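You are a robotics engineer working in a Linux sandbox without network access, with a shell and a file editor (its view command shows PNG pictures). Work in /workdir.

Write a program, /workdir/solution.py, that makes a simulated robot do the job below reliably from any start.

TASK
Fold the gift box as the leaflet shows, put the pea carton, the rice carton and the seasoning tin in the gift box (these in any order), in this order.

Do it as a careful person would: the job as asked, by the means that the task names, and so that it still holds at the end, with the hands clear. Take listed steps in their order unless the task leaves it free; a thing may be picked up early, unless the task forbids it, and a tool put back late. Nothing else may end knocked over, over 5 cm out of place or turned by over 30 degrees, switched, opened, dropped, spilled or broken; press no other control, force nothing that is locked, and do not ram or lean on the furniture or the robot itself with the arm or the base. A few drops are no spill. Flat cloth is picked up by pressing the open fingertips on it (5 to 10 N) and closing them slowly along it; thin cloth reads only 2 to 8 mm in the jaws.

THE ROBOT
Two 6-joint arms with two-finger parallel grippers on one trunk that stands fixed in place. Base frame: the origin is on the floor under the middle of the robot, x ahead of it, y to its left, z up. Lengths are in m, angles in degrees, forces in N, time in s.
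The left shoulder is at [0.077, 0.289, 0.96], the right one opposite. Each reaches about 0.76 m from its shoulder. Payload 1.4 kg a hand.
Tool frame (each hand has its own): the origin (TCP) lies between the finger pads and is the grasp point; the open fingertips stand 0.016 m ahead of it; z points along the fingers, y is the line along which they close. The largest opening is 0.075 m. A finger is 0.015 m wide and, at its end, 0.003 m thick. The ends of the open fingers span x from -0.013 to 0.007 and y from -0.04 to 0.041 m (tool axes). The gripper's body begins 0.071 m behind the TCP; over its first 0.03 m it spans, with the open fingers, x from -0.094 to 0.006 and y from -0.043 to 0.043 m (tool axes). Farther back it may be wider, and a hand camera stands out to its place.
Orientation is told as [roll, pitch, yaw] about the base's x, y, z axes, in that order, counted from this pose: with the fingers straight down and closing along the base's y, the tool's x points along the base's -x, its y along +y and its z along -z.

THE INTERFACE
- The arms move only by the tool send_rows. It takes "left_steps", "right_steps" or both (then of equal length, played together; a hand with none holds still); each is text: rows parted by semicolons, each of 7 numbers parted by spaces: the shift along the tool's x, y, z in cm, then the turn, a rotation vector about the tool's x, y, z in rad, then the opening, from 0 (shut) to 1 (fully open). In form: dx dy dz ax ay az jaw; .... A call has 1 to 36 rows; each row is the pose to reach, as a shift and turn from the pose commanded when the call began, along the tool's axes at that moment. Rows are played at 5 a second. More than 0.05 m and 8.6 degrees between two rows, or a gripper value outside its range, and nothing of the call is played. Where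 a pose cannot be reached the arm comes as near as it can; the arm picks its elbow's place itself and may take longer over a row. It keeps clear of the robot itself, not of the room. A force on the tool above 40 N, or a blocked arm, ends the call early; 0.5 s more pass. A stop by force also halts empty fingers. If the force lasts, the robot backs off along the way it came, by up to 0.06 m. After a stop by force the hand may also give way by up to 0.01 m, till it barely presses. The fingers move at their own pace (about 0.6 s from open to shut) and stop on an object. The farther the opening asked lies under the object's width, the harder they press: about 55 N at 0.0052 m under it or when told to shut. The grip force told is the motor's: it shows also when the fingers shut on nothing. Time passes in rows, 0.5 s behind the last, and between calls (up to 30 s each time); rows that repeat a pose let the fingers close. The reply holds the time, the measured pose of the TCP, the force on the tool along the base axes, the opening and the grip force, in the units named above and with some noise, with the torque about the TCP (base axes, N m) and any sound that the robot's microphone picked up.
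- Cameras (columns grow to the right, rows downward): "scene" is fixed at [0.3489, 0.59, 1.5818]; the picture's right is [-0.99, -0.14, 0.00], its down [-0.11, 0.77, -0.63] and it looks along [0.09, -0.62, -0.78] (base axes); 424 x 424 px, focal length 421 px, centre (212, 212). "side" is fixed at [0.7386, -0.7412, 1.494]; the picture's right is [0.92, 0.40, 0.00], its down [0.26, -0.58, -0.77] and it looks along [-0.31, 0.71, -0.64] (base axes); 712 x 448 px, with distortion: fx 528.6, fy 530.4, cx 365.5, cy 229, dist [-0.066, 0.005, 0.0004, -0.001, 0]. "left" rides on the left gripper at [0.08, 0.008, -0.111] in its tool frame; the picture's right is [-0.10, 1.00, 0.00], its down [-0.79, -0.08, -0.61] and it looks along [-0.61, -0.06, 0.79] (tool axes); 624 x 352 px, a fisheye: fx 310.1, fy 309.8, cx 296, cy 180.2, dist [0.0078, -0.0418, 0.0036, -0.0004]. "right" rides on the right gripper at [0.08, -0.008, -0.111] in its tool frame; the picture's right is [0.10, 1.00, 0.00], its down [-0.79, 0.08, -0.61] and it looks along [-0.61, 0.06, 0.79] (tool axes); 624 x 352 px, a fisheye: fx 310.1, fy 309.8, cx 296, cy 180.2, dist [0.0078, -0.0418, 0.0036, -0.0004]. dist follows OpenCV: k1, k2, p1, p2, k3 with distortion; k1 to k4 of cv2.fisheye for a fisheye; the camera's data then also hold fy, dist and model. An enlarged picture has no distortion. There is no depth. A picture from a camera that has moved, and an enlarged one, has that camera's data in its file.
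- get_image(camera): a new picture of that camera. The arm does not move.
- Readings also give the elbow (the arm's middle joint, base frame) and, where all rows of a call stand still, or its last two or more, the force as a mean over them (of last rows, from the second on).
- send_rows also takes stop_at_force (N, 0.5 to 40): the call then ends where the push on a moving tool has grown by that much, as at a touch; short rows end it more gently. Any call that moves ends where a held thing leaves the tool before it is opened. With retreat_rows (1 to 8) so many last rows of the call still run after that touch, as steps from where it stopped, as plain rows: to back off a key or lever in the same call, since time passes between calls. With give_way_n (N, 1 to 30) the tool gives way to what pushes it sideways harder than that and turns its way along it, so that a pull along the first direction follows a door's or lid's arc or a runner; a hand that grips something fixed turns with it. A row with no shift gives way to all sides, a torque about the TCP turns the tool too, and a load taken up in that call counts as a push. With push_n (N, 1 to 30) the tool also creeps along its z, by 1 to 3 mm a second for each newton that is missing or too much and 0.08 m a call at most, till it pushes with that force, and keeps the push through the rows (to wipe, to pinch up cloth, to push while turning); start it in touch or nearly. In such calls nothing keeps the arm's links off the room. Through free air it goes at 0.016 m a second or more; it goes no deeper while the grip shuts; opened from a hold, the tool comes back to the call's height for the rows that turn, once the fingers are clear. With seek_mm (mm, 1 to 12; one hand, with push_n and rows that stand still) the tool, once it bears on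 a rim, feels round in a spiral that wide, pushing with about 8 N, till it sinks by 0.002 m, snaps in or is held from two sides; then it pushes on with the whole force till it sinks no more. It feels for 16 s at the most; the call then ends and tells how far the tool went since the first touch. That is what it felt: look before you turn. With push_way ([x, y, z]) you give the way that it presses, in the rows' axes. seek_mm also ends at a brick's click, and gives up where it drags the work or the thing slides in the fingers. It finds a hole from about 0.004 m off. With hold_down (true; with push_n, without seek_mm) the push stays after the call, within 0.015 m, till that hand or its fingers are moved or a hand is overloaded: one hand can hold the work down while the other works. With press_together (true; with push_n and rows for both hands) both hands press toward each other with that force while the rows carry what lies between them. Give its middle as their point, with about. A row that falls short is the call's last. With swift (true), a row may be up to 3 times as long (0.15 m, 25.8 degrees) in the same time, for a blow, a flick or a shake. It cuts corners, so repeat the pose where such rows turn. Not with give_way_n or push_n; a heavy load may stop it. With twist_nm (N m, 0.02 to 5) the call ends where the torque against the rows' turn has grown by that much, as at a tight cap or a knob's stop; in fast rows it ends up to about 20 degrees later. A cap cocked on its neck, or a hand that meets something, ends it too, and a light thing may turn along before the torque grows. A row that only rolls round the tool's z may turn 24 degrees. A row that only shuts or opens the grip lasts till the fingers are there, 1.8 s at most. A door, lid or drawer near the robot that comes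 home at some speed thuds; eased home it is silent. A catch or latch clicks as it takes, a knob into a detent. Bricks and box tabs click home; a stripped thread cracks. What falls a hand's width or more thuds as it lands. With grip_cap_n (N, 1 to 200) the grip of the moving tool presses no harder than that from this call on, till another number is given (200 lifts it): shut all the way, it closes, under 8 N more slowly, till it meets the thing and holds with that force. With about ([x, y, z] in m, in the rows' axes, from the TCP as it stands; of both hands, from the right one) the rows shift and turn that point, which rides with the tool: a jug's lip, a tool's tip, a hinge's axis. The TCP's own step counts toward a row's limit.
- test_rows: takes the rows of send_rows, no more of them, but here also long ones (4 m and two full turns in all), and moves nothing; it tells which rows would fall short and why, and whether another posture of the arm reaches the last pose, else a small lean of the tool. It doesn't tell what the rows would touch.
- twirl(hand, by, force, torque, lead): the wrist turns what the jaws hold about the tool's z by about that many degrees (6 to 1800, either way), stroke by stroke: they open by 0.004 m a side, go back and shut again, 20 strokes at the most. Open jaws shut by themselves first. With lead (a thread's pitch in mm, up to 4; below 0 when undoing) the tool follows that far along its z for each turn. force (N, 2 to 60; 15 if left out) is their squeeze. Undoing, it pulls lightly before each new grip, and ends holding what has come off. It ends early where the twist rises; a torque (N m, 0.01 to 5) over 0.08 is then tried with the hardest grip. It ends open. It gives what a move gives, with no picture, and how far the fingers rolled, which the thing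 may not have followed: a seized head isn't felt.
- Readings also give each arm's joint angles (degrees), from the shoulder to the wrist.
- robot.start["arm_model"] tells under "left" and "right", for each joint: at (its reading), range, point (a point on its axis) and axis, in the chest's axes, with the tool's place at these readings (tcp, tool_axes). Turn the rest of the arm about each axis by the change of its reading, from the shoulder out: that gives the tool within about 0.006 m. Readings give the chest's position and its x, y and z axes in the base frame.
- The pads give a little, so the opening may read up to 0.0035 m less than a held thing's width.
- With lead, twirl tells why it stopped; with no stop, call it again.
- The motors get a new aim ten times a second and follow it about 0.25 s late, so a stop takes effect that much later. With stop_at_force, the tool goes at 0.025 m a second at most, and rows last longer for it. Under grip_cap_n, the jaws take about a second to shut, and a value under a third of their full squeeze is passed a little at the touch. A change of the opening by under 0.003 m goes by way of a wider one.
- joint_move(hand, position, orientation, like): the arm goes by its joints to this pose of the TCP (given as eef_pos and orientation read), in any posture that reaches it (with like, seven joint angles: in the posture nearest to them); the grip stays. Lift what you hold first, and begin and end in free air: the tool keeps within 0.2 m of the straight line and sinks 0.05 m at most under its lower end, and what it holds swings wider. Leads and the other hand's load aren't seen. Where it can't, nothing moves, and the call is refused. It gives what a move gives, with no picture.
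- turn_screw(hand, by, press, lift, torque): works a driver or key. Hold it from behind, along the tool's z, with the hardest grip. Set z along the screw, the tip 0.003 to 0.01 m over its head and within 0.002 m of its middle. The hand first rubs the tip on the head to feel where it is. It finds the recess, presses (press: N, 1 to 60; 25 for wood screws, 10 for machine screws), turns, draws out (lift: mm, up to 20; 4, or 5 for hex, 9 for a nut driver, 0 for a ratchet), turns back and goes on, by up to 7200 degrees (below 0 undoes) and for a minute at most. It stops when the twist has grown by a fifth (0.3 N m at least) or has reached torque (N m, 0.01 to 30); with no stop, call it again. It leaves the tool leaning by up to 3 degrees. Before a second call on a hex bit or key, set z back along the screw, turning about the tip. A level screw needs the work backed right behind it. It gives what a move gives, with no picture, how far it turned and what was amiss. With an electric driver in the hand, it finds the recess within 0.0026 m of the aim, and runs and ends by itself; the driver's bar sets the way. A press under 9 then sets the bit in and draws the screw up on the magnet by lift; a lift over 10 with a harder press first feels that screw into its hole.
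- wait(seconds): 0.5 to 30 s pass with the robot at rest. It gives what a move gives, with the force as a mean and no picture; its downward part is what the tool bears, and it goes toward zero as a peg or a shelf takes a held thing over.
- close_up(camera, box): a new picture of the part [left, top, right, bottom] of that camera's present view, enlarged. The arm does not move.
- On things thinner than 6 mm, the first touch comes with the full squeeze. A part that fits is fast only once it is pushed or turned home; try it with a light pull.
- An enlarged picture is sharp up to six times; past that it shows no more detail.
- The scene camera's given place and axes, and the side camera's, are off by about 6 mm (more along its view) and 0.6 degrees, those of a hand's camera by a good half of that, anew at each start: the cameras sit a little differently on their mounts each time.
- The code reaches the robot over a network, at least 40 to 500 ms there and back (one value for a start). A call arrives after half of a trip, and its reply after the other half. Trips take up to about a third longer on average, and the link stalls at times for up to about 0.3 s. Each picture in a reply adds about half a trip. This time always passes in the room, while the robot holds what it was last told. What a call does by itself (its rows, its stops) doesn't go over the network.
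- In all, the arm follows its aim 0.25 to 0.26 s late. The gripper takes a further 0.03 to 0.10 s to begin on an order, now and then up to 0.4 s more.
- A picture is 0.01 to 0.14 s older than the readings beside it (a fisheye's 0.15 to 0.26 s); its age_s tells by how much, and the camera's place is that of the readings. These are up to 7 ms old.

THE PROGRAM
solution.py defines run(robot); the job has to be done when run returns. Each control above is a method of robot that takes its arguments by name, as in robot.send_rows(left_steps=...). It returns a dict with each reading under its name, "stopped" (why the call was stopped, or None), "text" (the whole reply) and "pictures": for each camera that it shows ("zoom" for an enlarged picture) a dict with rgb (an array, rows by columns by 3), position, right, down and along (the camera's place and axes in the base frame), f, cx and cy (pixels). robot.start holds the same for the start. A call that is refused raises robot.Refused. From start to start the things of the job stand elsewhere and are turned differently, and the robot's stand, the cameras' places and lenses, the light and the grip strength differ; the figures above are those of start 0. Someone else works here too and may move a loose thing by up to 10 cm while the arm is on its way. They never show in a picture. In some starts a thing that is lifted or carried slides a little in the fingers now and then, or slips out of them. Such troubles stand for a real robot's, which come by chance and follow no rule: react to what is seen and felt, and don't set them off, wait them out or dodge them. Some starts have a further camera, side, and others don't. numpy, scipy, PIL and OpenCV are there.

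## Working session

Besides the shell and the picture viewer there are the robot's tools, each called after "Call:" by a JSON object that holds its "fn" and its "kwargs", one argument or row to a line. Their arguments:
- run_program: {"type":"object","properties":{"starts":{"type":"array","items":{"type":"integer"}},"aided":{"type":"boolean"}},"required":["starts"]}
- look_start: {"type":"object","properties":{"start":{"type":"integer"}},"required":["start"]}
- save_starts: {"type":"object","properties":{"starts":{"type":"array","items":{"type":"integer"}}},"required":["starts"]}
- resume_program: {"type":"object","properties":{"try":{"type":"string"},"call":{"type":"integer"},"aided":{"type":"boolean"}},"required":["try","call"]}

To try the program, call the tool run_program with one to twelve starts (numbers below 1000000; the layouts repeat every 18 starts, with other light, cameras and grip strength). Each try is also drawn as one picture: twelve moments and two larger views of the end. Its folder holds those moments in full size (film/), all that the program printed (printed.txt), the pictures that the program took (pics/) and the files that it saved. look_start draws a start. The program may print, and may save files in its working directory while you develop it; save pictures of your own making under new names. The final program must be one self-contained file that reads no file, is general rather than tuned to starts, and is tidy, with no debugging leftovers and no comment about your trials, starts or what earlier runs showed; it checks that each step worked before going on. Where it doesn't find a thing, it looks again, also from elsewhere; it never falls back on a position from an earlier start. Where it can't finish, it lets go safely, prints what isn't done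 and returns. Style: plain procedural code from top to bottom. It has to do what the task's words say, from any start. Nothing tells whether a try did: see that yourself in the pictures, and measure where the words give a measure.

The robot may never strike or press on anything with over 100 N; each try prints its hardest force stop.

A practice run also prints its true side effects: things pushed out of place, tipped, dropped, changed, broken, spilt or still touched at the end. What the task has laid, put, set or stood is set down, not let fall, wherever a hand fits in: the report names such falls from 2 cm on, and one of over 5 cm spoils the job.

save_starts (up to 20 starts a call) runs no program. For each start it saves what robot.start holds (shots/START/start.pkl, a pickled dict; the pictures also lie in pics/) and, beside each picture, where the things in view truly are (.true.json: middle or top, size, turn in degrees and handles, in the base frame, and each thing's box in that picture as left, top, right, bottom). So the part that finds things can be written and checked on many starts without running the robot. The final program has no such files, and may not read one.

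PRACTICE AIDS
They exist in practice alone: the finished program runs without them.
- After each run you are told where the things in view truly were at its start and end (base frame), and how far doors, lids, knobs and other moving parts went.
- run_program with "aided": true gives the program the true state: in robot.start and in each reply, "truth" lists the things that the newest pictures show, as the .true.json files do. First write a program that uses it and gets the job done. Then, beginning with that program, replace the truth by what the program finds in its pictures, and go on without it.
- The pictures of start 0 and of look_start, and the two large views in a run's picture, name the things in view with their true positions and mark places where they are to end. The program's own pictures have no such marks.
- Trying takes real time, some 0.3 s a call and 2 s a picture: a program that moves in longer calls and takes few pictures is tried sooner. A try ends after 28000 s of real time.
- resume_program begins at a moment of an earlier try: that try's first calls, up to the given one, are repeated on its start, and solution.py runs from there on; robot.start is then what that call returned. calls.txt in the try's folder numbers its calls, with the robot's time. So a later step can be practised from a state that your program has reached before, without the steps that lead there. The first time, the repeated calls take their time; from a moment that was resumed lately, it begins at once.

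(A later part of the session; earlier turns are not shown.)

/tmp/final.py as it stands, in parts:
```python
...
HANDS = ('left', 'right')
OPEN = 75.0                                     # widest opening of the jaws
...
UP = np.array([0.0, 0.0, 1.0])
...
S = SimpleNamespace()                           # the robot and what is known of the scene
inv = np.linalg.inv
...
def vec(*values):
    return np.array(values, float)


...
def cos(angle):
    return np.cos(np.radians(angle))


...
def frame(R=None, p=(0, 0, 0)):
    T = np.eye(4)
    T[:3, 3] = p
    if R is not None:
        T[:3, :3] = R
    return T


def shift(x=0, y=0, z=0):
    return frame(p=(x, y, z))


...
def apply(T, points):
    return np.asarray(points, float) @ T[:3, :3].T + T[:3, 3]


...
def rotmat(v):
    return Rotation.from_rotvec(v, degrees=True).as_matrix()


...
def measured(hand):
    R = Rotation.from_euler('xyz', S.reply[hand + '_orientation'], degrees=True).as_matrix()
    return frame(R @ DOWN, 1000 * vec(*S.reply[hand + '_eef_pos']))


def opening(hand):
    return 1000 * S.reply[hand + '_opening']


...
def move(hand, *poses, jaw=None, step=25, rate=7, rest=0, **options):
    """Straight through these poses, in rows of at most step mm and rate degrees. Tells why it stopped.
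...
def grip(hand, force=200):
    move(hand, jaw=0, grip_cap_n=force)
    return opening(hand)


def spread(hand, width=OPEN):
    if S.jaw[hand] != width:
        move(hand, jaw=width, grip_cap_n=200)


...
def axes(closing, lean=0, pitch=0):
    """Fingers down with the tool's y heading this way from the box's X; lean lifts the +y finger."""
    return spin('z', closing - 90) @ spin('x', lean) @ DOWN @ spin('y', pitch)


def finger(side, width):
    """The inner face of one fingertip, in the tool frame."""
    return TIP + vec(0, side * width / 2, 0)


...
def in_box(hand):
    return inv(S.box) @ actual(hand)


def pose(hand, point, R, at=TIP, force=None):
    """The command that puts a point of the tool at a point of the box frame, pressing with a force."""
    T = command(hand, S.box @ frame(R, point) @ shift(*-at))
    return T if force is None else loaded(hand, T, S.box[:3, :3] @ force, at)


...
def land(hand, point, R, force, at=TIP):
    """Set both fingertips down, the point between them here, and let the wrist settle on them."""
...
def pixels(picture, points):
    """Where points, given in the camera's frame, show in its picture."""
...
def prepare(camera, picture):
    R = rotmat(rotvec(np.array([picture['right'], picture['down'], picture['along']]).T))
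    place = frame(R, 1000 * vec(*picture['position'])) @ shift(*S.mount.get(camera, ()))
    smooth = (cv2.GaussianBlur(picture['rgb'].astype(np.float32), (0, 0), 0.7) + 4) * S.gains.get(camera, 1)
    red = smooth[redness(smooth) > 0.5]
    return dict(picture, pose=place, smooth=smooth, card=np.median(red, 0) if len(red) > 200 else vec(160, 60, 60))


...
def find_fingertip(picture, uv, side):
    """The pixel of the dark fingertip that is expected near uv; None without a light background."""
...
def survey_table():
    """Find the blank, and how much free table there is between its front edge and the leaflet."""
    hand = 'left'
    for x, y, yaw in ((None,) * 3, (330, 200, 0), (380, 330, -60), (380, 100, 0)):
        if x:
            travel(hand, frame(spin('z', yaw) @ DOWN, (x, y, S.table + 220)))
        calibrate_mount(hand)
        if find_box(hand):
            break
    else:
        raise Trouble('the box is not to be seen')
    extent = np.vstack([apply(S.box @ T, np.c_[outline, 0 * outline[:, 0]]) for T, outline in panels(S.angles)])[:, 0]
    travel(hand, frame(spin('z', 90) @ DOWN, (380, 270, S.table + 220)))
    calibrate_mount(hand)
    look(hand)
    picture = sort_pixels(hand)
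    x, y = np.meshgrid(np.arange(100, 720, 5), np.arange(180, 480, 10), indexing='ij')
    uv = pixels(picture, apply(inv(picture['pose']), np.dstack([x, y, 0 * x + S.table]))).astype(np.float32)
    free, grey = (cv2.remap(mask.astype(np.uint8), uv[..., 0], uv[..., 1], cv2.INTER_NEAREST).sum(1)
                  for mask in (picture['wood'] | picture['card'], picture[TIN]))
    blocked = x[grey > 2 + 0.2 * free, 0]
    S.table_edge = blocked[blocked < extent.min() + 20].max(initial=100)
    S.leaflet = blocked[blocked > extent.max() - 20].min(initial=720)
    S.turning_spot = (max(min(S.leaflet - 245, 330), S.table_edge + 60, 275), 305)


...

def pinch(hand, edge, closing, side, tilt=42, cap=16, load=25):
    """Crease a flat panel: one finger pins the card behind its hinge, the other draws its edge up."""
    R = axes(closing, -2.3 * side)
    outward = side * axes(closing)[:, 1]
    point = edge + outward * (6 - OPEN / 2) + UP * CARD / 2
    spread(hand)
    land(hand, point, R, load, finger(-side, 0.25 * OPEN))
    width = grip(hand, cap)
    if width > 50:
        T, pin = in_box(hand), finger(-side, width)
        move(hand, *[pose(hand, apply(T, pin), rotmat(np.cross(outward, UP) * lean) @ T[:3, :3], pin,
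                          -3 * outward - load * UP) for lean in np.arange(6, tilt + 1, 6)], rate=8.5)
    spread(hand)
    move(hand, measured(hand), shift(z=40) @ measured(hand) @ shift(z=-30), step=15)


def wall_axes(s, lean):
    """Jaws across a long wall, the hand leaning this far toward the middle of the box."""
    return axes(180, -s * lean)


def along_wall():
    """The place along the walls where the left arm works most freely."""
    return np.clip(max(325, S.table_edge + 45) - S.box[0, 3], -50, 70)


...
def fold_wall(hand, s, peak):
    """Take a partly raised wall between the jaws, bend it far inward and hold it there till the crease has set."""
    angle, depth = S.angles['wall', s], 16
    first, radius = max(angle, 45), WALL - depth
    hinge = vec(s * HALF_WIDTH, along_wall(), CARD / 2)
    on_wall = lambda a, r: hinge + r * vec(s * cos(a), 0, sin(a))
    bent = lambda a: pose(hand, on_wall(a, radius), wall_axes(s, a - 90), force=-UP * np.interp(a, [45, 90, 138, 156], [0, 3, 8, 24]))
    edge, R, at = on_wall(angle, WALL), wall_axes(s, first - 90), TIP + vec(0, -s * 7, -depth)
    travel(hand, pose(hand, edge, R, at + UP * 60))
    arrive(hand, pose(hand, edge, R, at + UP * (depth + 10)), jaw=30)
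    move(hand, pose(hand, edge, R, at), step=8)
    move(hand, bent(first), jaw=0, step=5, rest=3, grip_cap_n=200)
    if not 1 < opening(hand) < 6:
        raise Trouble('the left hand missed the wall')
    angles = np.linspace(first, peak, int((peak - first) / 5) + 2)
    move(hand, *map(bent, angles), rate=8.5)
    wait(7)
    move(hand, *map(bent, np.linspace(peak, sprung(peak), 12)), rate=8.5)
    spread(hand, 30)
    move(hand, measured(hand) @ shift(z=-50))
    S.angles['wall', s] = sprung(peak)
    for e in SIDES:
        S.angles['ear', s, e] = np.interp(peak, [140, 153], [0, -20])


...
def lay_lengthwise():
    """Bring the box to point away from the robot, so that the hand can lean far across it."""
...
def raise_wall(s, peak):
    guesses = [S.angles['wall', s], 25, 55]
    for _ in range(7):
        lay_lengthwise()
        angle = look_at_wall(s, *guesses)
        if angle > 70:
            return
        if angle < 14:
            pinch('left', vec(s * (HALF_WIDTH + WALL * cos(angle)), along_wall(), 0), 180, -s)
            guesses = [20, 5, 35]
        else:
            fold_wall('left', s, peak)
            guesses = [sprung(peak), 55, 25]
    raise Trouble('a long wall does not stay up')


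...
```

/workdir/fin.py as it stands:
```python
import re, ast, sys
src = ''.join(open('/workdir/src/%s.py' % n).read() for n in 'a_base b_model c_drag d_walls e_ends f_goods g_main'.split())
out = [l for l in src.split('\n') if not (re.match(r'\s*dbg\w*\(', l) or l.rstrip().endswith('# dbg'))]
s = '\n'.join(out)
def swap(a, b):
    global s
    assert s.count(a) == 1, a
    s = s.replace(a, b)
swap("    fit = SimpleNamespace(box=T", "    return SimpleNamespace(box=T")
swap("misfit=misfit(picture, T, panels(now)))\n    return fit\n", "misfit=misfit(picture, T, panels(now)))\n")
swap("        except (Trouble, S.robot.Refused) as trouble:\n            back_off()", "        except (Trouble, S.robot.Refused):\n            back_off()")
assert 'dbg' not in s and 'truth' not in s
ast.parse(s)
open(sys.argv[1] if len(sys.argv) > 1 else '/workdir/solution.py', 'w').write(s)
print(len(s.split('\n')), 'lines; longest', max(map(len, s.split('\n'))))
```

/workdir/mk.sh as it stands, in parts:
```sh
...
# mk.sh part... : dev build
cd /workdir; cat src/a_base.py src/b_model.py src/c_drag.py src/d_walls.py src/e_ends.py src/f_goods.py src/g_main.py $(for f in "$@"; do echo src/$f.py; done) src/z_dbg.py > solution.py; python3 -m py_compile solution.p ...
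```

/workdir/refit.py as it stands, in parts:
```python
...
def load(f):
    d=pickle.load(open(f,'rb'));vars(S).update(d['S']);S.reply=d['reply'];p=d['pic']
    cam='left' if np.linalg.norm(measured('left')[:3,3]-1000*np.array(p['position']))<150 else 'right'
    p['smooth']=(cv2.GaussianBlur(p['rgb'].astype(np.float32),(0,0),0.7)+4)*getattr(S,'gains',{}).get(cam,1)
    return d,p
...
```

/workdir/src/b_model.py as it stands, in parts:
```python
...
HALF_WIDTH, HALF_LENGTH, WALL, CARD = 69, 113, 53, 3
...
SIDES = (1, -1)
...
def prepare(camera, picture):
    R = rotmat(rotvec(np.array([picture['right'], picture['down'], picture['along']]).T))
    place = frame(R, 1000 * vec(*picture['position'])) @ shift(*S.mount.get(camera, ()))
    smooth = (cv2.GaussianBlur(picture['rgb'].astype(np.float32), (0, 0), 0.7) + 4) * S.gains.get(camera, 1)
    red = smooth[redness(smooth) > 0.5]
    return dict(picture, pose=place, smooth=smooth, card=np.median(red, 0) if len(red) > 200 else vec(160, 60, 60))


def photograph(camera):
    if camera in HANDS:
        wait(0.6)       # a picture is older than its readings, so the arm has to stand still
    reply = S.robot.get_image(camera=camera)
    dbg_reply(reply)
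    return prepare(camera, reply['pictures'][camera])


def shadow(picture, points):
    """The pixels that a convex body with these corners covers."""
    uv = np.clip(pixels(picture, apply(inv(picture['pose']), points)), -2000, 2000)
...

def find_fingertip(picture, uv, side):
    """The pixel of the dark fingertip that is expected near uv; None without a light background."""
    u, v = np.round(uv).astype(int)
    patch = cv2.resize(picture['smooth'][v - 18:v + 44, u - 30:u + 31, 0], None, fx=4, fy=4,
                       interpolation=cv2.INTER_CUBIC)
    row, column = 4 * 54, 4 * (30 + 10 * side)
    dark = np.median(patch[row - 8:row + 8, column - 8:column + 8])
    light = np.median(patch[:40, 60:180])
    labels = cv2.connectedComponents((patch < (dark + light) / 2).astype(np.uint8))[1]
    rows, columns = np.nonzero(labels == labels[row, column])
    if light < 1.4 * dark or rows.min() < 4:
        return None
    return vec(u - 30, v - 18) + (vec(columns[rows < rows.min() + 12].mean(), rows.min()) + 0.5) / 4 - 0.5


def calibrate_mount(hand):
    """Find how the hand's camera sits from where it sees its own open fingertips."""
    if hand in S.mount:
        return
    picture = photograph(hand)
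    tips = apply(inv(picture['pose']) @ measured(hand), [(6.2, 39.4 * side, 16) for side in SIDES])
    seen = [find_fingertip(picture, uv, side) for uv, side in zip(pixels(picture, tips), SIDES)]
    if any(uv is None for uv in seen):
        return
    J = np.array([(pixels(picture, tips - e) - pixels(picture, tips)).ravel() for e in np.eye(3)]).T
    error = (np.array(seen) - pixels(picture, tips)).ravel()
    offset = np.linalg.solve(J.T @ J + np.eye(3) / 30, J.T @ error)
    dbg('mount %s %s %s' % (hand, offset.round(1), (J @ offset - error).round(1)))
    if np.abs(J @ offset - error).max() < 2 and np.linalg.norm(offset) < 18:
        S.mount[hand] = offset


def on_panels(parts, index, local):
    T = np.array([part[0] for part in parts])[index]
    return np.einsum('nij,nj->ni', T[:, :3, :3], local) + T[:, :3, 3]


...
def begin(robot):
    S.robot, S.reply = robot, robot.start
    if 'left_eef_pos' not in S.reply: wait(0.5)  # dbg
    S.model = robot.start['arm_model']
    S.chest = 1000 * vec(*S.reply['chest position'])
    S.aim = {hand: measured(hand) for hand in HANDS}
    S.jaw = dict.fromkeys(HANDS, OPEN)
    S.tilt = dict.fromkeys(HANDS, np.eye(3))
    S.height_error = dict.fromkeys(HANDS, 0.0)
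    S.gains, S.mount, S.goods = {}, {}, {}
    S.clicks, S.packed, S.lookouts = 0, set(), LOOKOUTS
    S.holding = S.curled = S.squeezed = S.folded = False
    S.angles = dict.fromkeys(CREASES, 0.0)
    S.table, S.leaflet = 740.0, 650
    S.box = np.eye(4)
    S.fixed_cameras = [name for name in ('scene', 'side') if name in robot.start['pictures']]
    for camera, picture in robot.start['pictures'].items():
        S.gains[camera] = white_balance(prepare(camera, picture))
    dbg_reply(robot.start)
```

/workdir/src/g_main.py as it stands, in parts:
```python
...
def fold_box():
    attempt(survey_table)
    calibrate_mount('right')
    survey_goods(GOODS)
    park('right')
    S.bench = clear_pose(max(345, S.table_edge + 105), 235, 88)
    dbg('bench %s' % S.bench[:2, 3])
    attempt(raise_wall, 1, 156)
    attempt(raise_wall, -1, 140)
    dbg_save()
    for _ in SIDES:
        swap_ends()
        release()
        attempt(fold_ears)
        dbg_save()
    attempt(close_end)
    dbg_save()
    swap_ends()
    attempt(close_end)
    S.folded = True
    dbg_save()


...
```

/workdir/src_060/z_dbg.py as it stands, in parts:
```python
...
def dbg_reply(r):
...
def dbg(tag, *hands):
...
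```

```bash
cd /workdir; for d in runs/05[2-9]_* runs/06[038]_*; do [ -f $d/log.txt ] && echo "$(basename $d) $(grep -E ' mount ' $d/log.txt | awk '{$1=$1};1' | sed 's/ mount//; s/\] \[.*//' | tr '\n' ';')  $(awk '$2=="land2"{l=$0} $2=="pinch"{match(l,/lean [-0-9.]+/); a=substr(l,RSTART+5,RLENGTH-5); match($0,/ o[0-9.]+/); printf "%s/%s ", a, substr($0,RSTART+2,2)}' $d/log.txt | cut -c1-60)"; done; ls runs/068_start59/pics | head -12
```

```text
052_start18 0 left [-1.3 0.7 1.6;2 right [ 3. -1.4 3.6;  1.8/64 -2.3/61 
052_start21 0 left [-4.2 2.7 1.3;3 right [ 1. 1.8 -0.2;  1.5/69 -1.6/67 
052_start25 0 left [-2.3 3.3 -4.4;3 right [-1. -0.6 1.1;  2.2/66 1.6/67 -1.9/67 
052_start27 0 left [-0.3 1.9 3.5;3 right [ 1.9 -2.3 -5.6;  2.4/72 1.5/69 -1.0/69 
052_start28 0 left [3.3 2.6 2.2;2 right [ 0.2 -2.5 -2.7;  1.3/70 -0.0/69 -1.7/70 
052_start29 2 left [-6.3 1.3 -0.9;2 right [1.8 0.3 1.8;  2.3/70 0.4/66 -2.2/64 
052_start30 0 left [ 3.2 -1.5 -4.4;3 right [-1.2 0.8 -0.7;  1.9/65 -2.5/67 
052_start31 0 left [-3.1 0.3 1.4;3 right [-2.2 0.2 1.4;  0.6/66 -2.6/69 
052_start32 0 left [ 1.9 -3.2 4.6;2 right [ 1.1 1.9 -1.9;  2.2/66 -1.0/68 
052_start33 0 left [-1.6 -0.6 6.6;5 right [ 1.5 -0. -8.6;  2.3/66 2.3/66 -2.0/68 
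052_start34 0 left [ 1.5 -5.2 4.1;2 right [ 2.6 -2.7 -4. ;  2.2/71 1.6/26 2.2/73 -1.6/71 
052_start35 0 left [ 1. -2.1 3.4;2 right [ 0.5 -5.6 2.8;  2.0/67 -1.9/68 
053_start32   
054_start32   
055_start32   
056_start25 0 left [-2.3 3.3 -4.4;2 right [-0.9 -0.4 1.3;  2.1/66 -2.0/68 
056_start32 0 left [ 1.9 -3.2 4.6;2 right [ 0.9 1.8 -2. ;  2.1/68 -1.1/67 
056_start34 0 left [ 1.5 -5.2 4.1;2 right [ 2.6 -2.7 -4.1;  2.0/69 1.5/18 1.9/69 -1.7/71 
056_start36 0 left [-1. -0.5 -2.8;2 right [-7. -0.8 -3.8;  2.2/67 1.5/67 -2.5/64 
056_start37 0 left [-1. 3.8 -5.8;2 right [-1.1 1. -2.4;  1.0/70 -1.9/65 
056_start38 0 left [-0.6 1.6 0.3;2 right [ 1. -2.8 4.5;  1.7/67 -1.4/69 
056_start39 0 left [-0.3 1.4 -2.2;3 right [ 2.9 -1.8 -2.6;  0.9/68 0.7/69 -2.2/69 
056_start40 0 left [ 1.4 -2.3 2.2;3 right [-0.7 0.1 7.2;  2.1/66 -2.2/65 
057_start34   
058_start34   
059_start41 1 left [ 3.1 -0. -3.2;12 right [-2.2 -5.4 -2.7;  2.2/69 -1.8/68 
059_start42 1 left [-3.4 1.9 1.8;9 right [-2.6 -4.5 1.5;  1.8/67 -1.3/68 
059_start43 1 left [-0. -0.4 -6.3;9 right [ 0.6 -1.8 -2.4;  2.4/67 -2.1/68 
059_start44 1 left [-0.8 -0.9 -2.3;11 right [0.1 0.9 8. ;  1.4/66 -1.8/67 
059_start45 1 left [ 0.4 -0. -1.4;9 right [ 3. 1.6 -13.2;  1.7/69 -1.1/68 
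059_start46 1 left [-2.5 -0.5 -4.6;15 right [ 1.8 0.7 -9.9;  0.8/69 -1.9/69 
059_start47 1 left [-1.4 1. -6.9;9 right [1.1 0.8 1.6;  2.8/68 -1.9/72 -0.9/64 
059_start48 1 left [ 1.7 -0.9 -3.6;12 right [ 0.9 -0.8 1.2;  2.1/65 -2.2/65 
060_start43 1 left [-0. -0.4 -6.3;9 right [ 0.6 -1.8 -2.5;  2.2/68 -2.2/68 
060_start45 1 left [ 0.4 -0. -1.4;10 right [ 3. 1.5 -13.2;  1.8/70 -1.4/68 
060_start49 1 left [ 5.9 -1.1 1.7;12 right [ 1.9 -1.9 -5.8;  1.3/67 0.9/67 0.7/67 -2.3/69 
060_start50 1 left [-0.5 0.7 6.1;9 right [-1.3 -0.5 6.5;  2.5/69 -1.4/68 
060_start51 1 left [ 0.1 4.1 -6.3;10 right [-3.1 -1.7 -7.1;  2.2/65 -1.4/67 
060_start52 1 left [-4.1 -3.2 0.6;13 right [ 2.8 -0.9 1.5;  1.6/70 1.6/22 1.3/69 -2.0/68 
060_start53 1 left [ 0.4 -4.1 -0.6;11 right [ 0.1 0.5 -0.5;  2.7/68 -1.5/69 
060_start54 1 left [ 1.1 -0.6 -3.1;13 right [13.7 8.1 -3.2;18 right [ 2.6 -1.4 1.7;  2.3/68 -2.5/65 
063_start46 1 left [-2.5 -0.5 -4.6;15 right [ 1.8 0.8 -9.9;  0.9/67 -1.7/70 
063_start48 1 left [ 1.7 -0.9 -3.6;12 right [ 0.9 -0.8 1.2;  2.2/67 -2.2/66 
063_start50 1 left [-0.5 0.7 6.1;9 right [-1.3 -0.5 6.5;  2.3/67 -1.0/66 
063_start54 1 left [ 1.1 -0.6 -3.1;18 right [ 2.3 -1.5 1.9;  2.3/68 -2.8/66 
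063_start55 1 left [ 1. -0.2 3.3;12 right [-1.7 0.7 4. ;  1.6/65 -1.7/66 
063_start56 1 left [0.9 0.8 0.5;11 right [1.5 0.2 5.6;  1.7/69 -1.7/68 
068_start48 1 left [ 1.7 -0.9 -3.6;12 right [ 0.8 -0.8 1.2;  2.1/66 -2.3/67 
068_start57 1 left [ 0.7 -0.7 -5.3;9 right [-1.2 -2. 1.2;  1.2/70 -1.9/69 
068_start58 1 left [-0.2 -4.6 -0.3;10 right [-1. 0.9 -0.2;  2.4/65 -1.7/66 -1.2/66 
068_start59 14 right [-2.7 -5.2 0.5;  2.3/64 -0.2/53 0.1/30 0.1/25 0.1/28 -0.0/30 -0.3/23 -0.4/28 
068_start60 1 left [-2. -0.9 -1.9;12 right [ 0.3 -0.7 -2.7;  2.0/69 -1.7/67 
068_start61 1 left [ 1.1 2.7 -0.6;9 right [ -5. 0.7 -11.1;16 right [-0.3 -3.1 4.8;  2.6/67 -1.5/66 
068_start62 1 left [ 0.3 -0.1 4.8;12 right [ 0.7 -0.3 1.1;  1.3/66 -2.2/67 
068_start64 1 left [ 2.8 -1. 2.3;12 right [ 0.6 -1.6 1. ;  1.1/69 -1.4/67 
000_left.json
000_left.png
000_right.json
000_right.png
000_scene.json
000_scene.png
000_side.json
000_side.png
002_left.json
002_left.png
004_left.json
004_left.png
```

```bash
cd /workdir; ls runs/068_start59/pics | grep left.png | head -8; python3 - <<'E'
import cv2, glob, numpy as np
fs = sorted(glob.glob('/workdir/runs/068_start59/pics/*left.png'))
ims = [cv2.imread(f) for f in [fs[1], fs[3], fs[6], fs[14]]]
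cv2.imwrite('/workdir/v.png', np.vstack([np.hstack(ims[:2]), np.hstack(ims[2:])]))
E
```

```text
000_left.png
002_left.png
004_left.png
009_left.png
012_left.png
014_left.png
029_left.png
047_left.png
```

View /workdir/v.png

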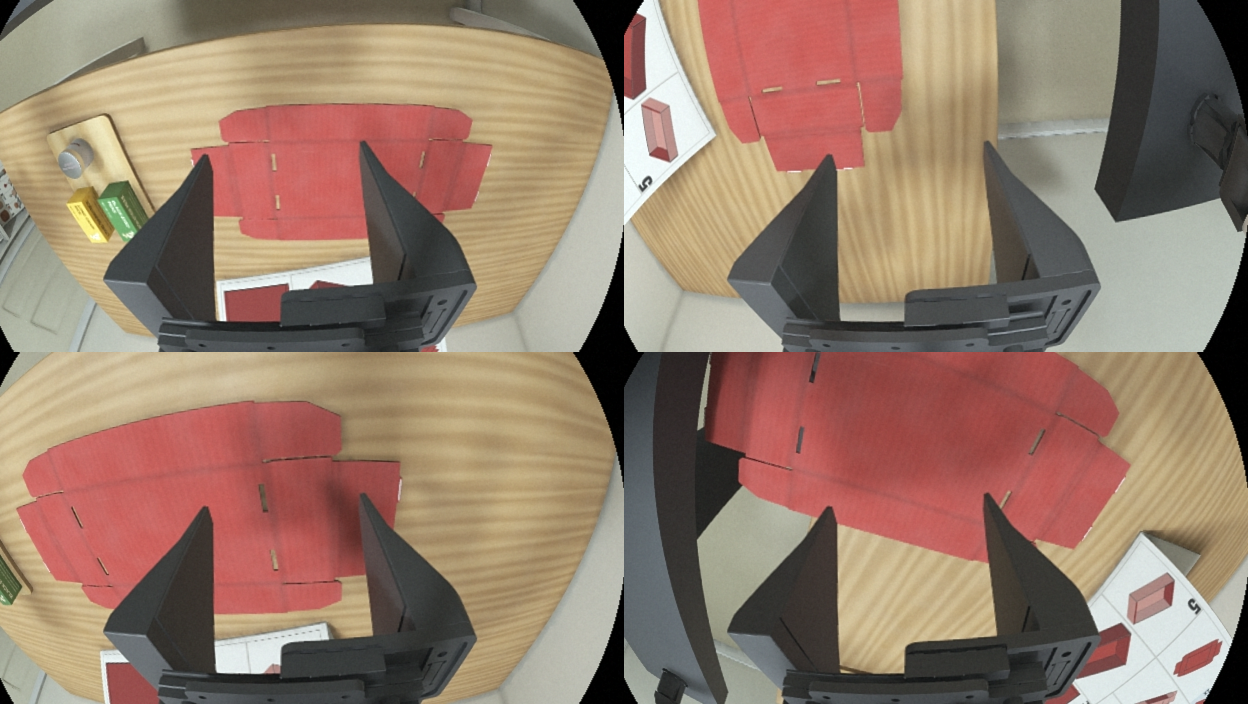

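```bash
cd /workdir; cat > t15.py <<'E'
import pickle, sys, numpy as np, cv2
import importlib.util
src = open('/tmp/final.py').read(); M = type(sys)('m'); exec(src, M.__dict__)
from types import SimpleNamespace
import glob
for f in sorted(glob.glob('runs/068_start59/fit00[1289].pkl')):
    d = pickle.load(open(f, 'rb')); vars(M.S).update(d['S']); M.S.reply = d['reply']
    p = M.prepare('left', d['pic'])
    tips = M.apply(M.inv(p['pose']) @ M.measured('left'), [(6.2, 39.4 * s, 16) for s in M.SIDES])
    uv = M.pixels(p, tips)
    print(f, uv, [M.find_fingertip(p, u, s) for u, s in zip(uv, M.SIDES)])
E
python3 t15.py
```

```text
runs/068_start59/fit001.pkl [[377.13671318 134.08991021]
 [214.47585713 147.59560411]] [None, array([204.62765018, 153.875     ])]
runs/068_start59/fit002.pkl [[376.72401412 135.16671826]
 [214.35452035 148.74484901]] [None, array([204.62411348, 154.125     ])]
runs/068_start59/fit008.pkl [[376.99480615 134.9290333 ]
 [214.27206964 148.4748673 ]] [None, array([204.6625, 153.875 ])]
runs/068_start59/fit009.pkl [[376.61790249 133.59537722]
 [213.80814254 147.12881556]] [None, array([204.57877358, 153.875     ])]
```

```bash
cd /workdir; python3 - <<'E'
def sub(f, a, b):
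    s = open('src/'+f).read(); assert s.count(a) == 1, (f, a, s.count(a)); open('src/'+f, 'w').write(s.replace(a, b))
sub('b_model.py', '''def find_fingertip(picture, uv, side):''', '''def find_fingertip(picture, uv):''')
sub('b_model.py', '''    row, column = 4 * 54, 4 * (30 + 10 * side)
    dark = np.median(patch[row - 8:row + 8, column - 8:column + 8])
    light = np.median(patch[:40, 60:180])
''', '''    row, coarse = 4 * 54, cv2.blur(patch, (32, 16))
    column = coarse[row].argmin()
    dark, light = coarse[row, column], np.median(patch[:40, 60:180])
''')
sub('b_model.py', '''    seen = [find_fingertip(picture, uv, side) for uv, side in zip(pixels(picture, tips), SIDES)]''', '''    seen = [find_fingertip(picture, uv) for uv in pixels(picture, tips)]''')
E
python3 fin.py /tmp/final.py
cat > t15.py <<'E'
import pickle, sys, numpy as np, cv2, glob
src = open('/tmp/final.py').read(); M = type(sys)('m'); exec(src, M.__dict__)
np.set_printoptions(precision=1, suppress=True, linewidth=200)
for run in sys.argv[1:]:
  for dd in sorted(glob.glob('runs/' + run)):
    res = {'left': [], 'right': []}; n = {'left': 0, 'right': 0}
    for f in sorted(glob.glob(dd + '/fit*.pkl')):
        d = pickle.load(open(f, 'rb')); vars(M.S).update(d['S']); M.S.reply = d['reply']; old = M.S.mount; M.S.mount = {}
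        h = min(M.HANDS, key=lambda h: np.linalg.norm(M.measured(h)[:3, 3] - 1000 * np.array(d['pic']['position'])))
        if M.opening(h) < 74: continue
        n[h] += 1
        p = M.prepare(h, d['pic'])
        tips = M.apply(M.inv(p['pose']) @ M.measured(h), [(6.2, 39.4 * s, 16) for s in M.SIDES])
        uv = M.pixels(p, tips)
        seen = [M.find_fingertip(p, u) for u in uv]
        if any(u is None for u in seen): continue
        J = np.array([(M.pixels(p, tips - e) - uv).ravel() for e in np.eye(3)]).T
        error = (np.array(seen) - uv).ravel()
        off = np.linalg.solve(J.T @ J + np.eye(3) / 30, J.T @ error)
        if np.abs(J @ off - error).max() < 2 and np.linalg.norm(off) < 18: res[h].append(off)
    print(dd[5:], *['%s %d/%d used %s med %s max %s |' % (h[0], len(r), n[h], old.get(h), np.median(r, 0), np.abs(r - np.median(r, 0)).max(0)) for h, r in res.items() if r])
E
python3 t15.py '068_*' '060_*' '059_start46'
```

```text
1444 lines; longest 134
068_start48 l 22/33 used [ 1.7 -0.9 -3.6] med [ 1.5 -1.1 -4.2] max [0.8 0.8 1.2] | r 7/11 used [ 0.8 -0.8  1.2] med [ 0.3 -0.5  1.6] max [0.1 0.3 0.5] |
068_start57 l 19/30 used [ 0.7 -0.7 -5.3] med [ 0.7 -0.5 -5.4] max [0.4 0.4 1.1] | r 6/7 used [-1.2 -2.   1.2] med [-0.5 -1.3  0.2] max [0.5 0.2 0.5] |
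068_start58 l 18/31 used [-0.2 -4.6 -0.3] med [-0.3 -4.4 -0.6] max [ 2.6  1.5 10.8] | r 5/8 used [-1.   0.9 -0.2] med [-0.8  0.8 -0.8] max [0.3 0.2 0.4] |
068_start59 l 41/43 used None med [ 6.  -2.4 -3.9] max [1.4 0.6 3.9] |
068_start60 l 20/29 used [-2.  -0.9 -1.9] med [-2.2 -0.9 -2.2] max [1.8 1.1 6.7] | r 4/7 used [ 0.3 -0.7 -2.7] med [ 0.2 -1.6 -3.4] max [0.3 0.4 0.2] |
068_start61 l 19/30 used [ 1.1  2.7 -0.6] med [ 1.1  2.6 -0.6] max [1.1 0.6 0.8] | r 6/7 used [-0.3 -3.1  4.8] med [-0.8 -2.9  4.6] max [ 2.8  0.7 11.7] |
068_start62 l 19/29 used [ 0.3 -0.1  4.8] med [0.5 0.1 4.6] max [1.1 0.4 9.3] | r 6/7 used [ 0.7 -0.3  1.1] med [ 1.  -0.8  0.5] max [0.6 0.2 0.6] |
068_start64 l 16/29 used [ 2.8 -1.   2.3] med [ 2.5 -0.9  2.3] max [0.5 0.7 0.4] | r 6/7 used [ 0.6 -1.6  1. ] med [ 1.  -1.1  0.9] max [0.4 0.4 0.4] |
060_start43 l 17/30 used [-0.  -0.4 -6.3] med [-0.1 -0.2 -6.3] max [1.  0.7 3.3] | r 6/7 used [ 0.6 -1.8 -2.5] med [ 0.9 -2.1 -2.8] max [0.3 0.3 0.5] |
060_start45 l 18/30 used [ 0.4 -0.  -1.4] med [ 0.5 -0.1 -1.4] max [3.1 1.  9.6] | r 5/7 used [  3.    1.5 -13.2] med [-0.8 -0.7 -0.2] max [0.4 0.5 1. ] |
060_start49 l 22/35 used [ 5.9 -1.1  1.7] med [ 5.8 -1.2  1.3] max [0.4 0.3 1.4] | r 6/8 used [ 1.9 -1.9 -5.8] med [ 2.2 -1.8 -6.2] max [0.2 0.2 1.1] |
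060_start50 l 19/31 used [-0.5  0.7  6.1] med [-0.5  0.4  5.2] max [0.9 0.7 1.3] | r 7/7 used [-1.3 -0.5  6.5] med [-1.7 -0.7  6.1] max [0.3 0.4 1. ] |
060_start51 l 19/30 used [ 0.1  4.1 -6.3] med [ 0.2  3.9 -6.5] max [2.2 0.5 8.5] | r 4/7 used [-3.1 -1.7 -7.1] med [-3.1 -2.2 -6.8] max [0.5 0.4 0.4] |
060_start52 l 36/44 used [-4.1 -3.2  0.6] med [-3.4 -3.3  0.4] max [ 2.4  1.2 10.6] | r 4/7 used [ 2.8 -0.9  1.5] med [ 2.2 -1.6  1.7] max [0.2 0.3 0.6] |
060_start53 l 19/31 used [ 0.4 -4.1 -0.6] med [ 0.5 -3.8 -1. ] max [0.7 0.7 1.6] | r 7/7 used [ 0.1  0.5 -0.5] med [-0.2 -0.3 -1.3] max [0.2 0.3 0.4] |
060_start54 l 18/33 used [ 1.1 -0.6 -3.1] med [ 1.1 -0.7 -3.1] max [2.7 1.  9.2] | r 4/7 used [ 2.6 -1.4  1.7] med [ 2.4 -1.3  1.2] max [0.3 0.1 0.2] |
059_start46 l 16/29 used [-2.5 -0.5 -4.6] med [-2.4 -0.3 -5.3] max [0.5 0.5 0.8] | r 6/7 used [ 1.8  0.7 -9.9] med [  2.5   0.9 -10.1] max [0.3 0.4 0.5] |
```

```bash
cd /workdir; python3 - <<'E'
def sub(f, a, b, n=1):
    s = open('src/'+f).read(); assert s.count(a) == n, (f, a, s.count(a)); open('src/'+f, 'w').write(s.replace(a, b))
s = open('src/b_model.py').read()
a = s.index('def calibrate_mount'); b = s.index('def on_panels')
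s = s[:a] + '''def mount_offset(hand, picture):
    """How far the hand's camera sits from its given place, going by every sight of its own open fingertips."""
    tips = apply(inv(picture['pose']) @ measured(hand), [(6.2, 39.4 * side, 16) for side in SIDES])
    seen = [find_fingertip(picture, uv) for uv in pixels(picture, tips)]
    if opening(hand) > OPEN - 1 and all(uv is not None for uv in seen):
        J = np.array([(pixels(picture, tips - e) - pixels(picture, tips)).ravel() for e in np.eye(3)]).T
        error = (np.array(seen) - pixels(picture, tips)).ravel()
        offset = np.linalg.solve(J.T @ J + np.eye(3) / 30, J.T @ error)
        if np.abs(J @ offset - error).max() < 2 and np.linalg.norm(offset) < 18:
            S.offsets[hand].append(offset)
            if len(S.offsets[hand]) < 4: dbg('mount %s %s' % (hand, offset.round(1)))  # dbg
    return np.median(S.offsets[hand] or [np.zeros(3)], 0)


''' + s[b:]
open('src/b_model.py', 'w').write(s)
sub('b_model.py', """    place = frame(R, 1000 * vec(*picture['position'])) @ shift(*S.mount.get(camera, ()))
""", """    place = frame(R, 1000 * vec(*picture['position']))
""")
sub('b_model.py', """    dbg_reply(reply)
    return prepare(camera, reply['pictures'][camera])
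""", """    dbg_reply(reply)
    picture = prepare(camera, reply['pictures'][camera])
    if camera in HANDS:
        picture['pose'] = picture['pose'] @ shift(*mount_offset(camera, picture))
    return picture
""")
sub('b_model.py', "    S.gains, S.mount, S.goods = {}, {}, {}\n", "    S.offsets = {hand: [] for hand in HANDS}\n    S.gains, S.goods = {}, {}\n")
sub('c_drag.py', "        calibrate_mount(hand)\n        if find_box", "        if find_box")
sub('c_drag.py', "    calibrate_mount(hand)\n", "")
sub('g_main.py', "    calibrate_mount('right')\n", "")
sub('f_goods.py', "            calibrate_mount('right')\n", "")
sub('d_walls.py', '''def pinch(hand, edge, closing, side, tilt=42, cap=16, load=25):
    """Crease a flat panel: one finger pins the card behind its hinge, the other draws its edge up."""
    R = axes(closing, -2.3 * side)
    outward = side * axes(closing)[:, 1]
    point = edge + outward * (6 - OPEN / 2) + UP * CARD / 2
    spread(hand)
    land(hand, point, R, load, finger(-side, 0.25 * OPEN))
    width = grip(hand, cap)
    dbg('pinch', hand)
    if width > 50:
        T, pin = in_box(hand), finger(-side, width)
        move(hand, *[pose(hand, apply(T, pin), rotmat(np.cross(outward, UP) * lean) @ T[:3, :3], pin,
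                          -3 * outward - load * UP) for lean in np.arange(6, tilt + 1, 6)], rate=8.5)
''', '''def pinch_wall(s, gap):
    """Crease a flat wall: one finger pins the floor, the other comes down this far beyond its edge and draws it up."""
    hand, load, outward = 'left', 25, vec(s, 0, 0)
    reach = HALF_WIDTH + WALL * cos(S.angles['wall', s]) + gap - OPEN / 2
    spread(hand)
    land(hand, vec(s * reach, along_wall(), CARD / 2), wall_axes(s, -2.3), load, finger(s, 0.25 * OPEN))
    width = grip(hand, 16)
    dbg('pinch', hand)
    if width > 50:
        T, pin = in_box(hand), finger(s, width)
        move(hand, *[pose(hand, apply(T, pin), rotmat(np.cross(outward, UP) * lean) @ T[:3, :3], pin,
                          -3 * outward - load * UP) for lean in range(6, 43, 6)], rate=8.5)
''')
sub('d_walls.py', "    for _ in range(7):\n        lay_lengthwise()", "    for gap in (6, 7, 11, 4, 14, 9, 6):\n        lay_lengthwise()")
sub('d_walls.py', "            pinch('left', vec(s * (HALF_WIDTH + WALL * cos(angle)), along_wall(), 0), 180, -s)\n", "            pinch_wall(s, gap)\n")
sub('d_walls.py', """    bent = lambda a: pose(hand, on_wall(a, radius), wall_axes(s, a - 90), force=-UP * np.interp(a, [45, 90, 138, 156], [0, 3, 8, 24]))
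""", """    load = lambda a: np.interp(a, [45, 90, 138, 156], [0, 3, 8, 24])
    bent = lambda a: pose(hand, on_wall(a, radius), wall_axes(s, a - 90), force=-UP * load(a))
""")
E
grep -n "mount" src/[a-g]*.py src/z_dbg.py; python3 - <<'E'
import sys
src = open('/tmp/final.py').read(); M = type(sys)('m'); exec(src, M.__dict__)
import numpy as np
for s in (1,-1):
    side=-s
    print(np.abs(M.axes(180,-2.3*side)-M.wall_axes(s,-2.3)).max(), side*M.axes(180)[:,1], -side==s)
E
sed -n '/ 6[0-9][0-9] /,$p' runs/068_start58/log.txt | grep -E "good|plan|astride|TROUBLE|leaned|down|gripped" | cut -c1-150 | tail -32
```

```text
src/b_model.py:89:        picture['pose'] = picture['pose'] @ shift(*mount_offset(camera, picture))
src/b_model.py:144:def mount_offset(hand, picture):
src/b_model.py:154:            if len(S.offsets[hand]) < 4: dbg('mount %s %s' % (hand, offset.round(1)))  # dbg
0.0 [ 1.000000e+00 -6.123234e-17 -0.000000e+00] True
0.0 [-1.000000e+00  6.123234e-17  0.000000e+00] True
 704 good67 seas match 0.78 at [ 281.9 -124.3  774.7] yaw -25 err [-2.1 -0.3  2.7] -55
 707 good68 seas match 0.34 at [ 563.2 -374.7  776.9] yaw 12 err [ 279.2 -250.7    4.9] -18
 710 good69 seas match 0.50 at [615.3  87.5 775.7] yaw 0 err [331.3 211.5   3.7] -30
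 713 good70 seas match 0.72 at [ 295.2 -130.6  776.7] yaw 4 err [11.2 -6.6  4.7] -26
 716 good71 seas match 0.75 at [272.6  -1.6 776.9] yaw -18 err [-11.4 122.4   4.9] -48
 719 good72 seas match 0.98 at [ 287.3 -126.2  777.8] yaw 2 err [ 3.3 -2.2  5.8] -28
 719 TROUBLE pack: the seasoning tin could not be gripped | l tip [275.  244.9 205. ] lean 0.8 F [1. 1. 1.] o29.9 g0 | r tip [-210.9 -139.5  219.9] le
 727 plan seasoning tin (45, 180, 0, 0)
 732 good74 seas match 0.51 at [ 249.1 -120.2  785.6] yaw 12 err [-34.9   3.8  13.6] -18
 732 leaned [  0. -10.   0.] [ 477.2 -210.   959.8]
 735 good75 seas match 0.03 at [ 653.1 -474.9  769.8] yaw 0 err [ 369.1 -350.9   -2.2] -30
 738 good76 seas match 0.90 at [ 294.8 -116.7  773.2] yaw 15 err [10.8  7.3  1.2] -15
 738 plan seasoning tin (45, 180, 0, 0)
 742 good77 seas match 0.77 at [ 282.  -124.4  774.7] yaw 2 err [-2.  -0.4  2.7] -28
 745 good78 seas match 0.34 at [ 564.2 -377.9  775.8] yaw 9 err [ 280.2 -253.9    3.8] -21
 748 good79 seas match 0.49 at [619.3  89.4 772.9] yaw -12 err [335.3 213.4   0.9] -42
 751 good80 seas match 0.66 at [ 297.6 -132.5  778.8] yaw 24 err [13.6 -8.5  6.8] -6
 754 good81 seas match 0.77 at [273.3  -3.2 778.9] yaw 12 err [-10.7 120.8   6.9] -18
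 758 good82 seas match 0.98 at [ 288.5 -125.7  775.5] yaw -3 err [ 4.5 -1.7  3.5] -33
 758 plan seasoning tin (45, 180, 0, 0)
 761 good83 seas match 0.53 at [ 249.5 -116.6  786.3] yaw -3 err [-34.5   7.4  14.3] -33
 761 leaned [  0. -10.   0.] [ 477.2 -210.   959.8]
 765 good84 seas match 0.03 at [ 668.5 -461.8  769.4] yaw 1 err [ 384.5 -337.8   -2.6] -29
 768 good85 seas match 0.89 at [ 294.6 -117.9  773.7] yaw 15 err [10.6  6.1  1.7] -15
 768 plan seasoning tin (45, 180, 0, 0)
 772 good86 seas match 0.78 at [ 281.7 -124.2  775.4] yaw 30 err [-2.3 -0.2  3.4] 0
 776 astride [-3.7 -0.  10.1] | r tip [-190.8  -56.2   29.5] lean -0.3 F [-1. -0.  1.] o74.8 g0 | box [349, 76, 741] h144 t0 e--=90 e-+=90 e+-=90 e++?
 777 gripped | r tip [-190.9  -56.2   28.3] lean -0.2 F [-0.  1.  0.] o48.4 g39 | box [349, 76, 741] h144 t0 e--=90 e-+=90 e+-=90 e++?90 E-=90 E+=90 i
 788 down 5.6 | r tip [-0.2 -3.2 24.7] lean -0.2 F [-1.  0.  6.] o48.4 g39 | box [349, 76, 741] h144 t0 e--=90 e-+?90 e+-=90 e++=90 E-=90 E+=90 i-=94 
 797 good89 seas match 0.91 at [350.2  61.7 770.9] yaw 23 err [  1.2 -15.3   5.9] 1
 797 good90 pea  match 0.94 at [408.2  30.9 758.5] yaw 50 err [  8.2 -10.1  -6.5] -4
 797 good91 rice match 0.97 at [313.9  97.1 770.3] yaw 52 err [ 4.9 -7.9  5.3] -2
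```

```bash
cd /workdir; python3 - <<'E'
import cv2, numpy as np
ims = [cv2.imread('/workdir/runs/068_start58/g%03d.png' % k) for k in (74, 77, 80, 81)]
cv2.imwrite('/workdir/v.png', np.vstack([np.hstack(ims[:2]), np.hstack(ims[2:])]))
E
cat regg.py
```

```text
import sys,glob,pickle,warnings,os; warnings.simplefilter('ignore'); sys.path.insert(0,'/workdir'); os.chdir('/tmp')
import numpy as np,cv2,solution as m; from solution import *; from multiprocessing import Pool
def one(f):
    d=pickle.load(open(f,'rb')); vars(S).update(d['S']); S.reply=d['reply']; name=d['name']; t=d['truth']
    if not t or not hasattr(S,'table_edge') or np.linalg.norm(measured('right')[:3,3]-1000*np.array(d['pic']['position']))>150: return None
    m.photograph=lambda c: prepare(c,d['pic'])
    picture = sort_pixels('right')
    patches = {n: blobs(picture[n]) for n in (PEAS, RICE)}
    cartons = np.any([picture['hidden']] + [found[0] for found in patches.values() if found], 0)
    patches[TIN] = blobs(picture[TIN] & ~grow(cartons, 2)); out=[]
    for blob in patches[name]:
        place,match=fit_good(picture,name,blob,cartons|picture['card'])
        if match>0.7:
            c=shadow(picture,apply(place,corners(name))); e=np.linalg.norm(place[:2,3]-1000*vec(*t['centre'][:2]))
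            out.append((f[14:-4],name[:4],match,(c&blob).sum()/c.sum(),e,t['centre'][2]<0.768,measured('right')[2,3]-740,blob.sum()))
    return out
if __name__=='__main__':
    fs=sorted(sum([glob.glob('/workdir/runs/%s/good*.pkl'%a) for a in sys.argv[1:]],[]))
    R=[r for o in Pool(2).map(one,fs,4) if o for r in o]
    for r in R:
        if r[4]>25: print('FALSE %s %s m%.2f vis%.2f e%.0f box%d h%.0f n%d'%r)
    for tag,sel in (('survey',lambda r:not r[5] and r[6]>160),('hover',lambda r:not r[5] and r[6]<=160),('box',lambda r:r[5])):
        for n in ('pea ','rice','seas'):
            A=np.array([r[2:4] for r in R if r[4]<=25 and sel(r) and r[1]==n])
            print(tag,n,len(A),'match',np.percentile(A[:,0],[0,10,50]).round(2).tolist(),'vis',np.percentile(A[:,1],[0,10,25,50]).round(2).tolist())
```

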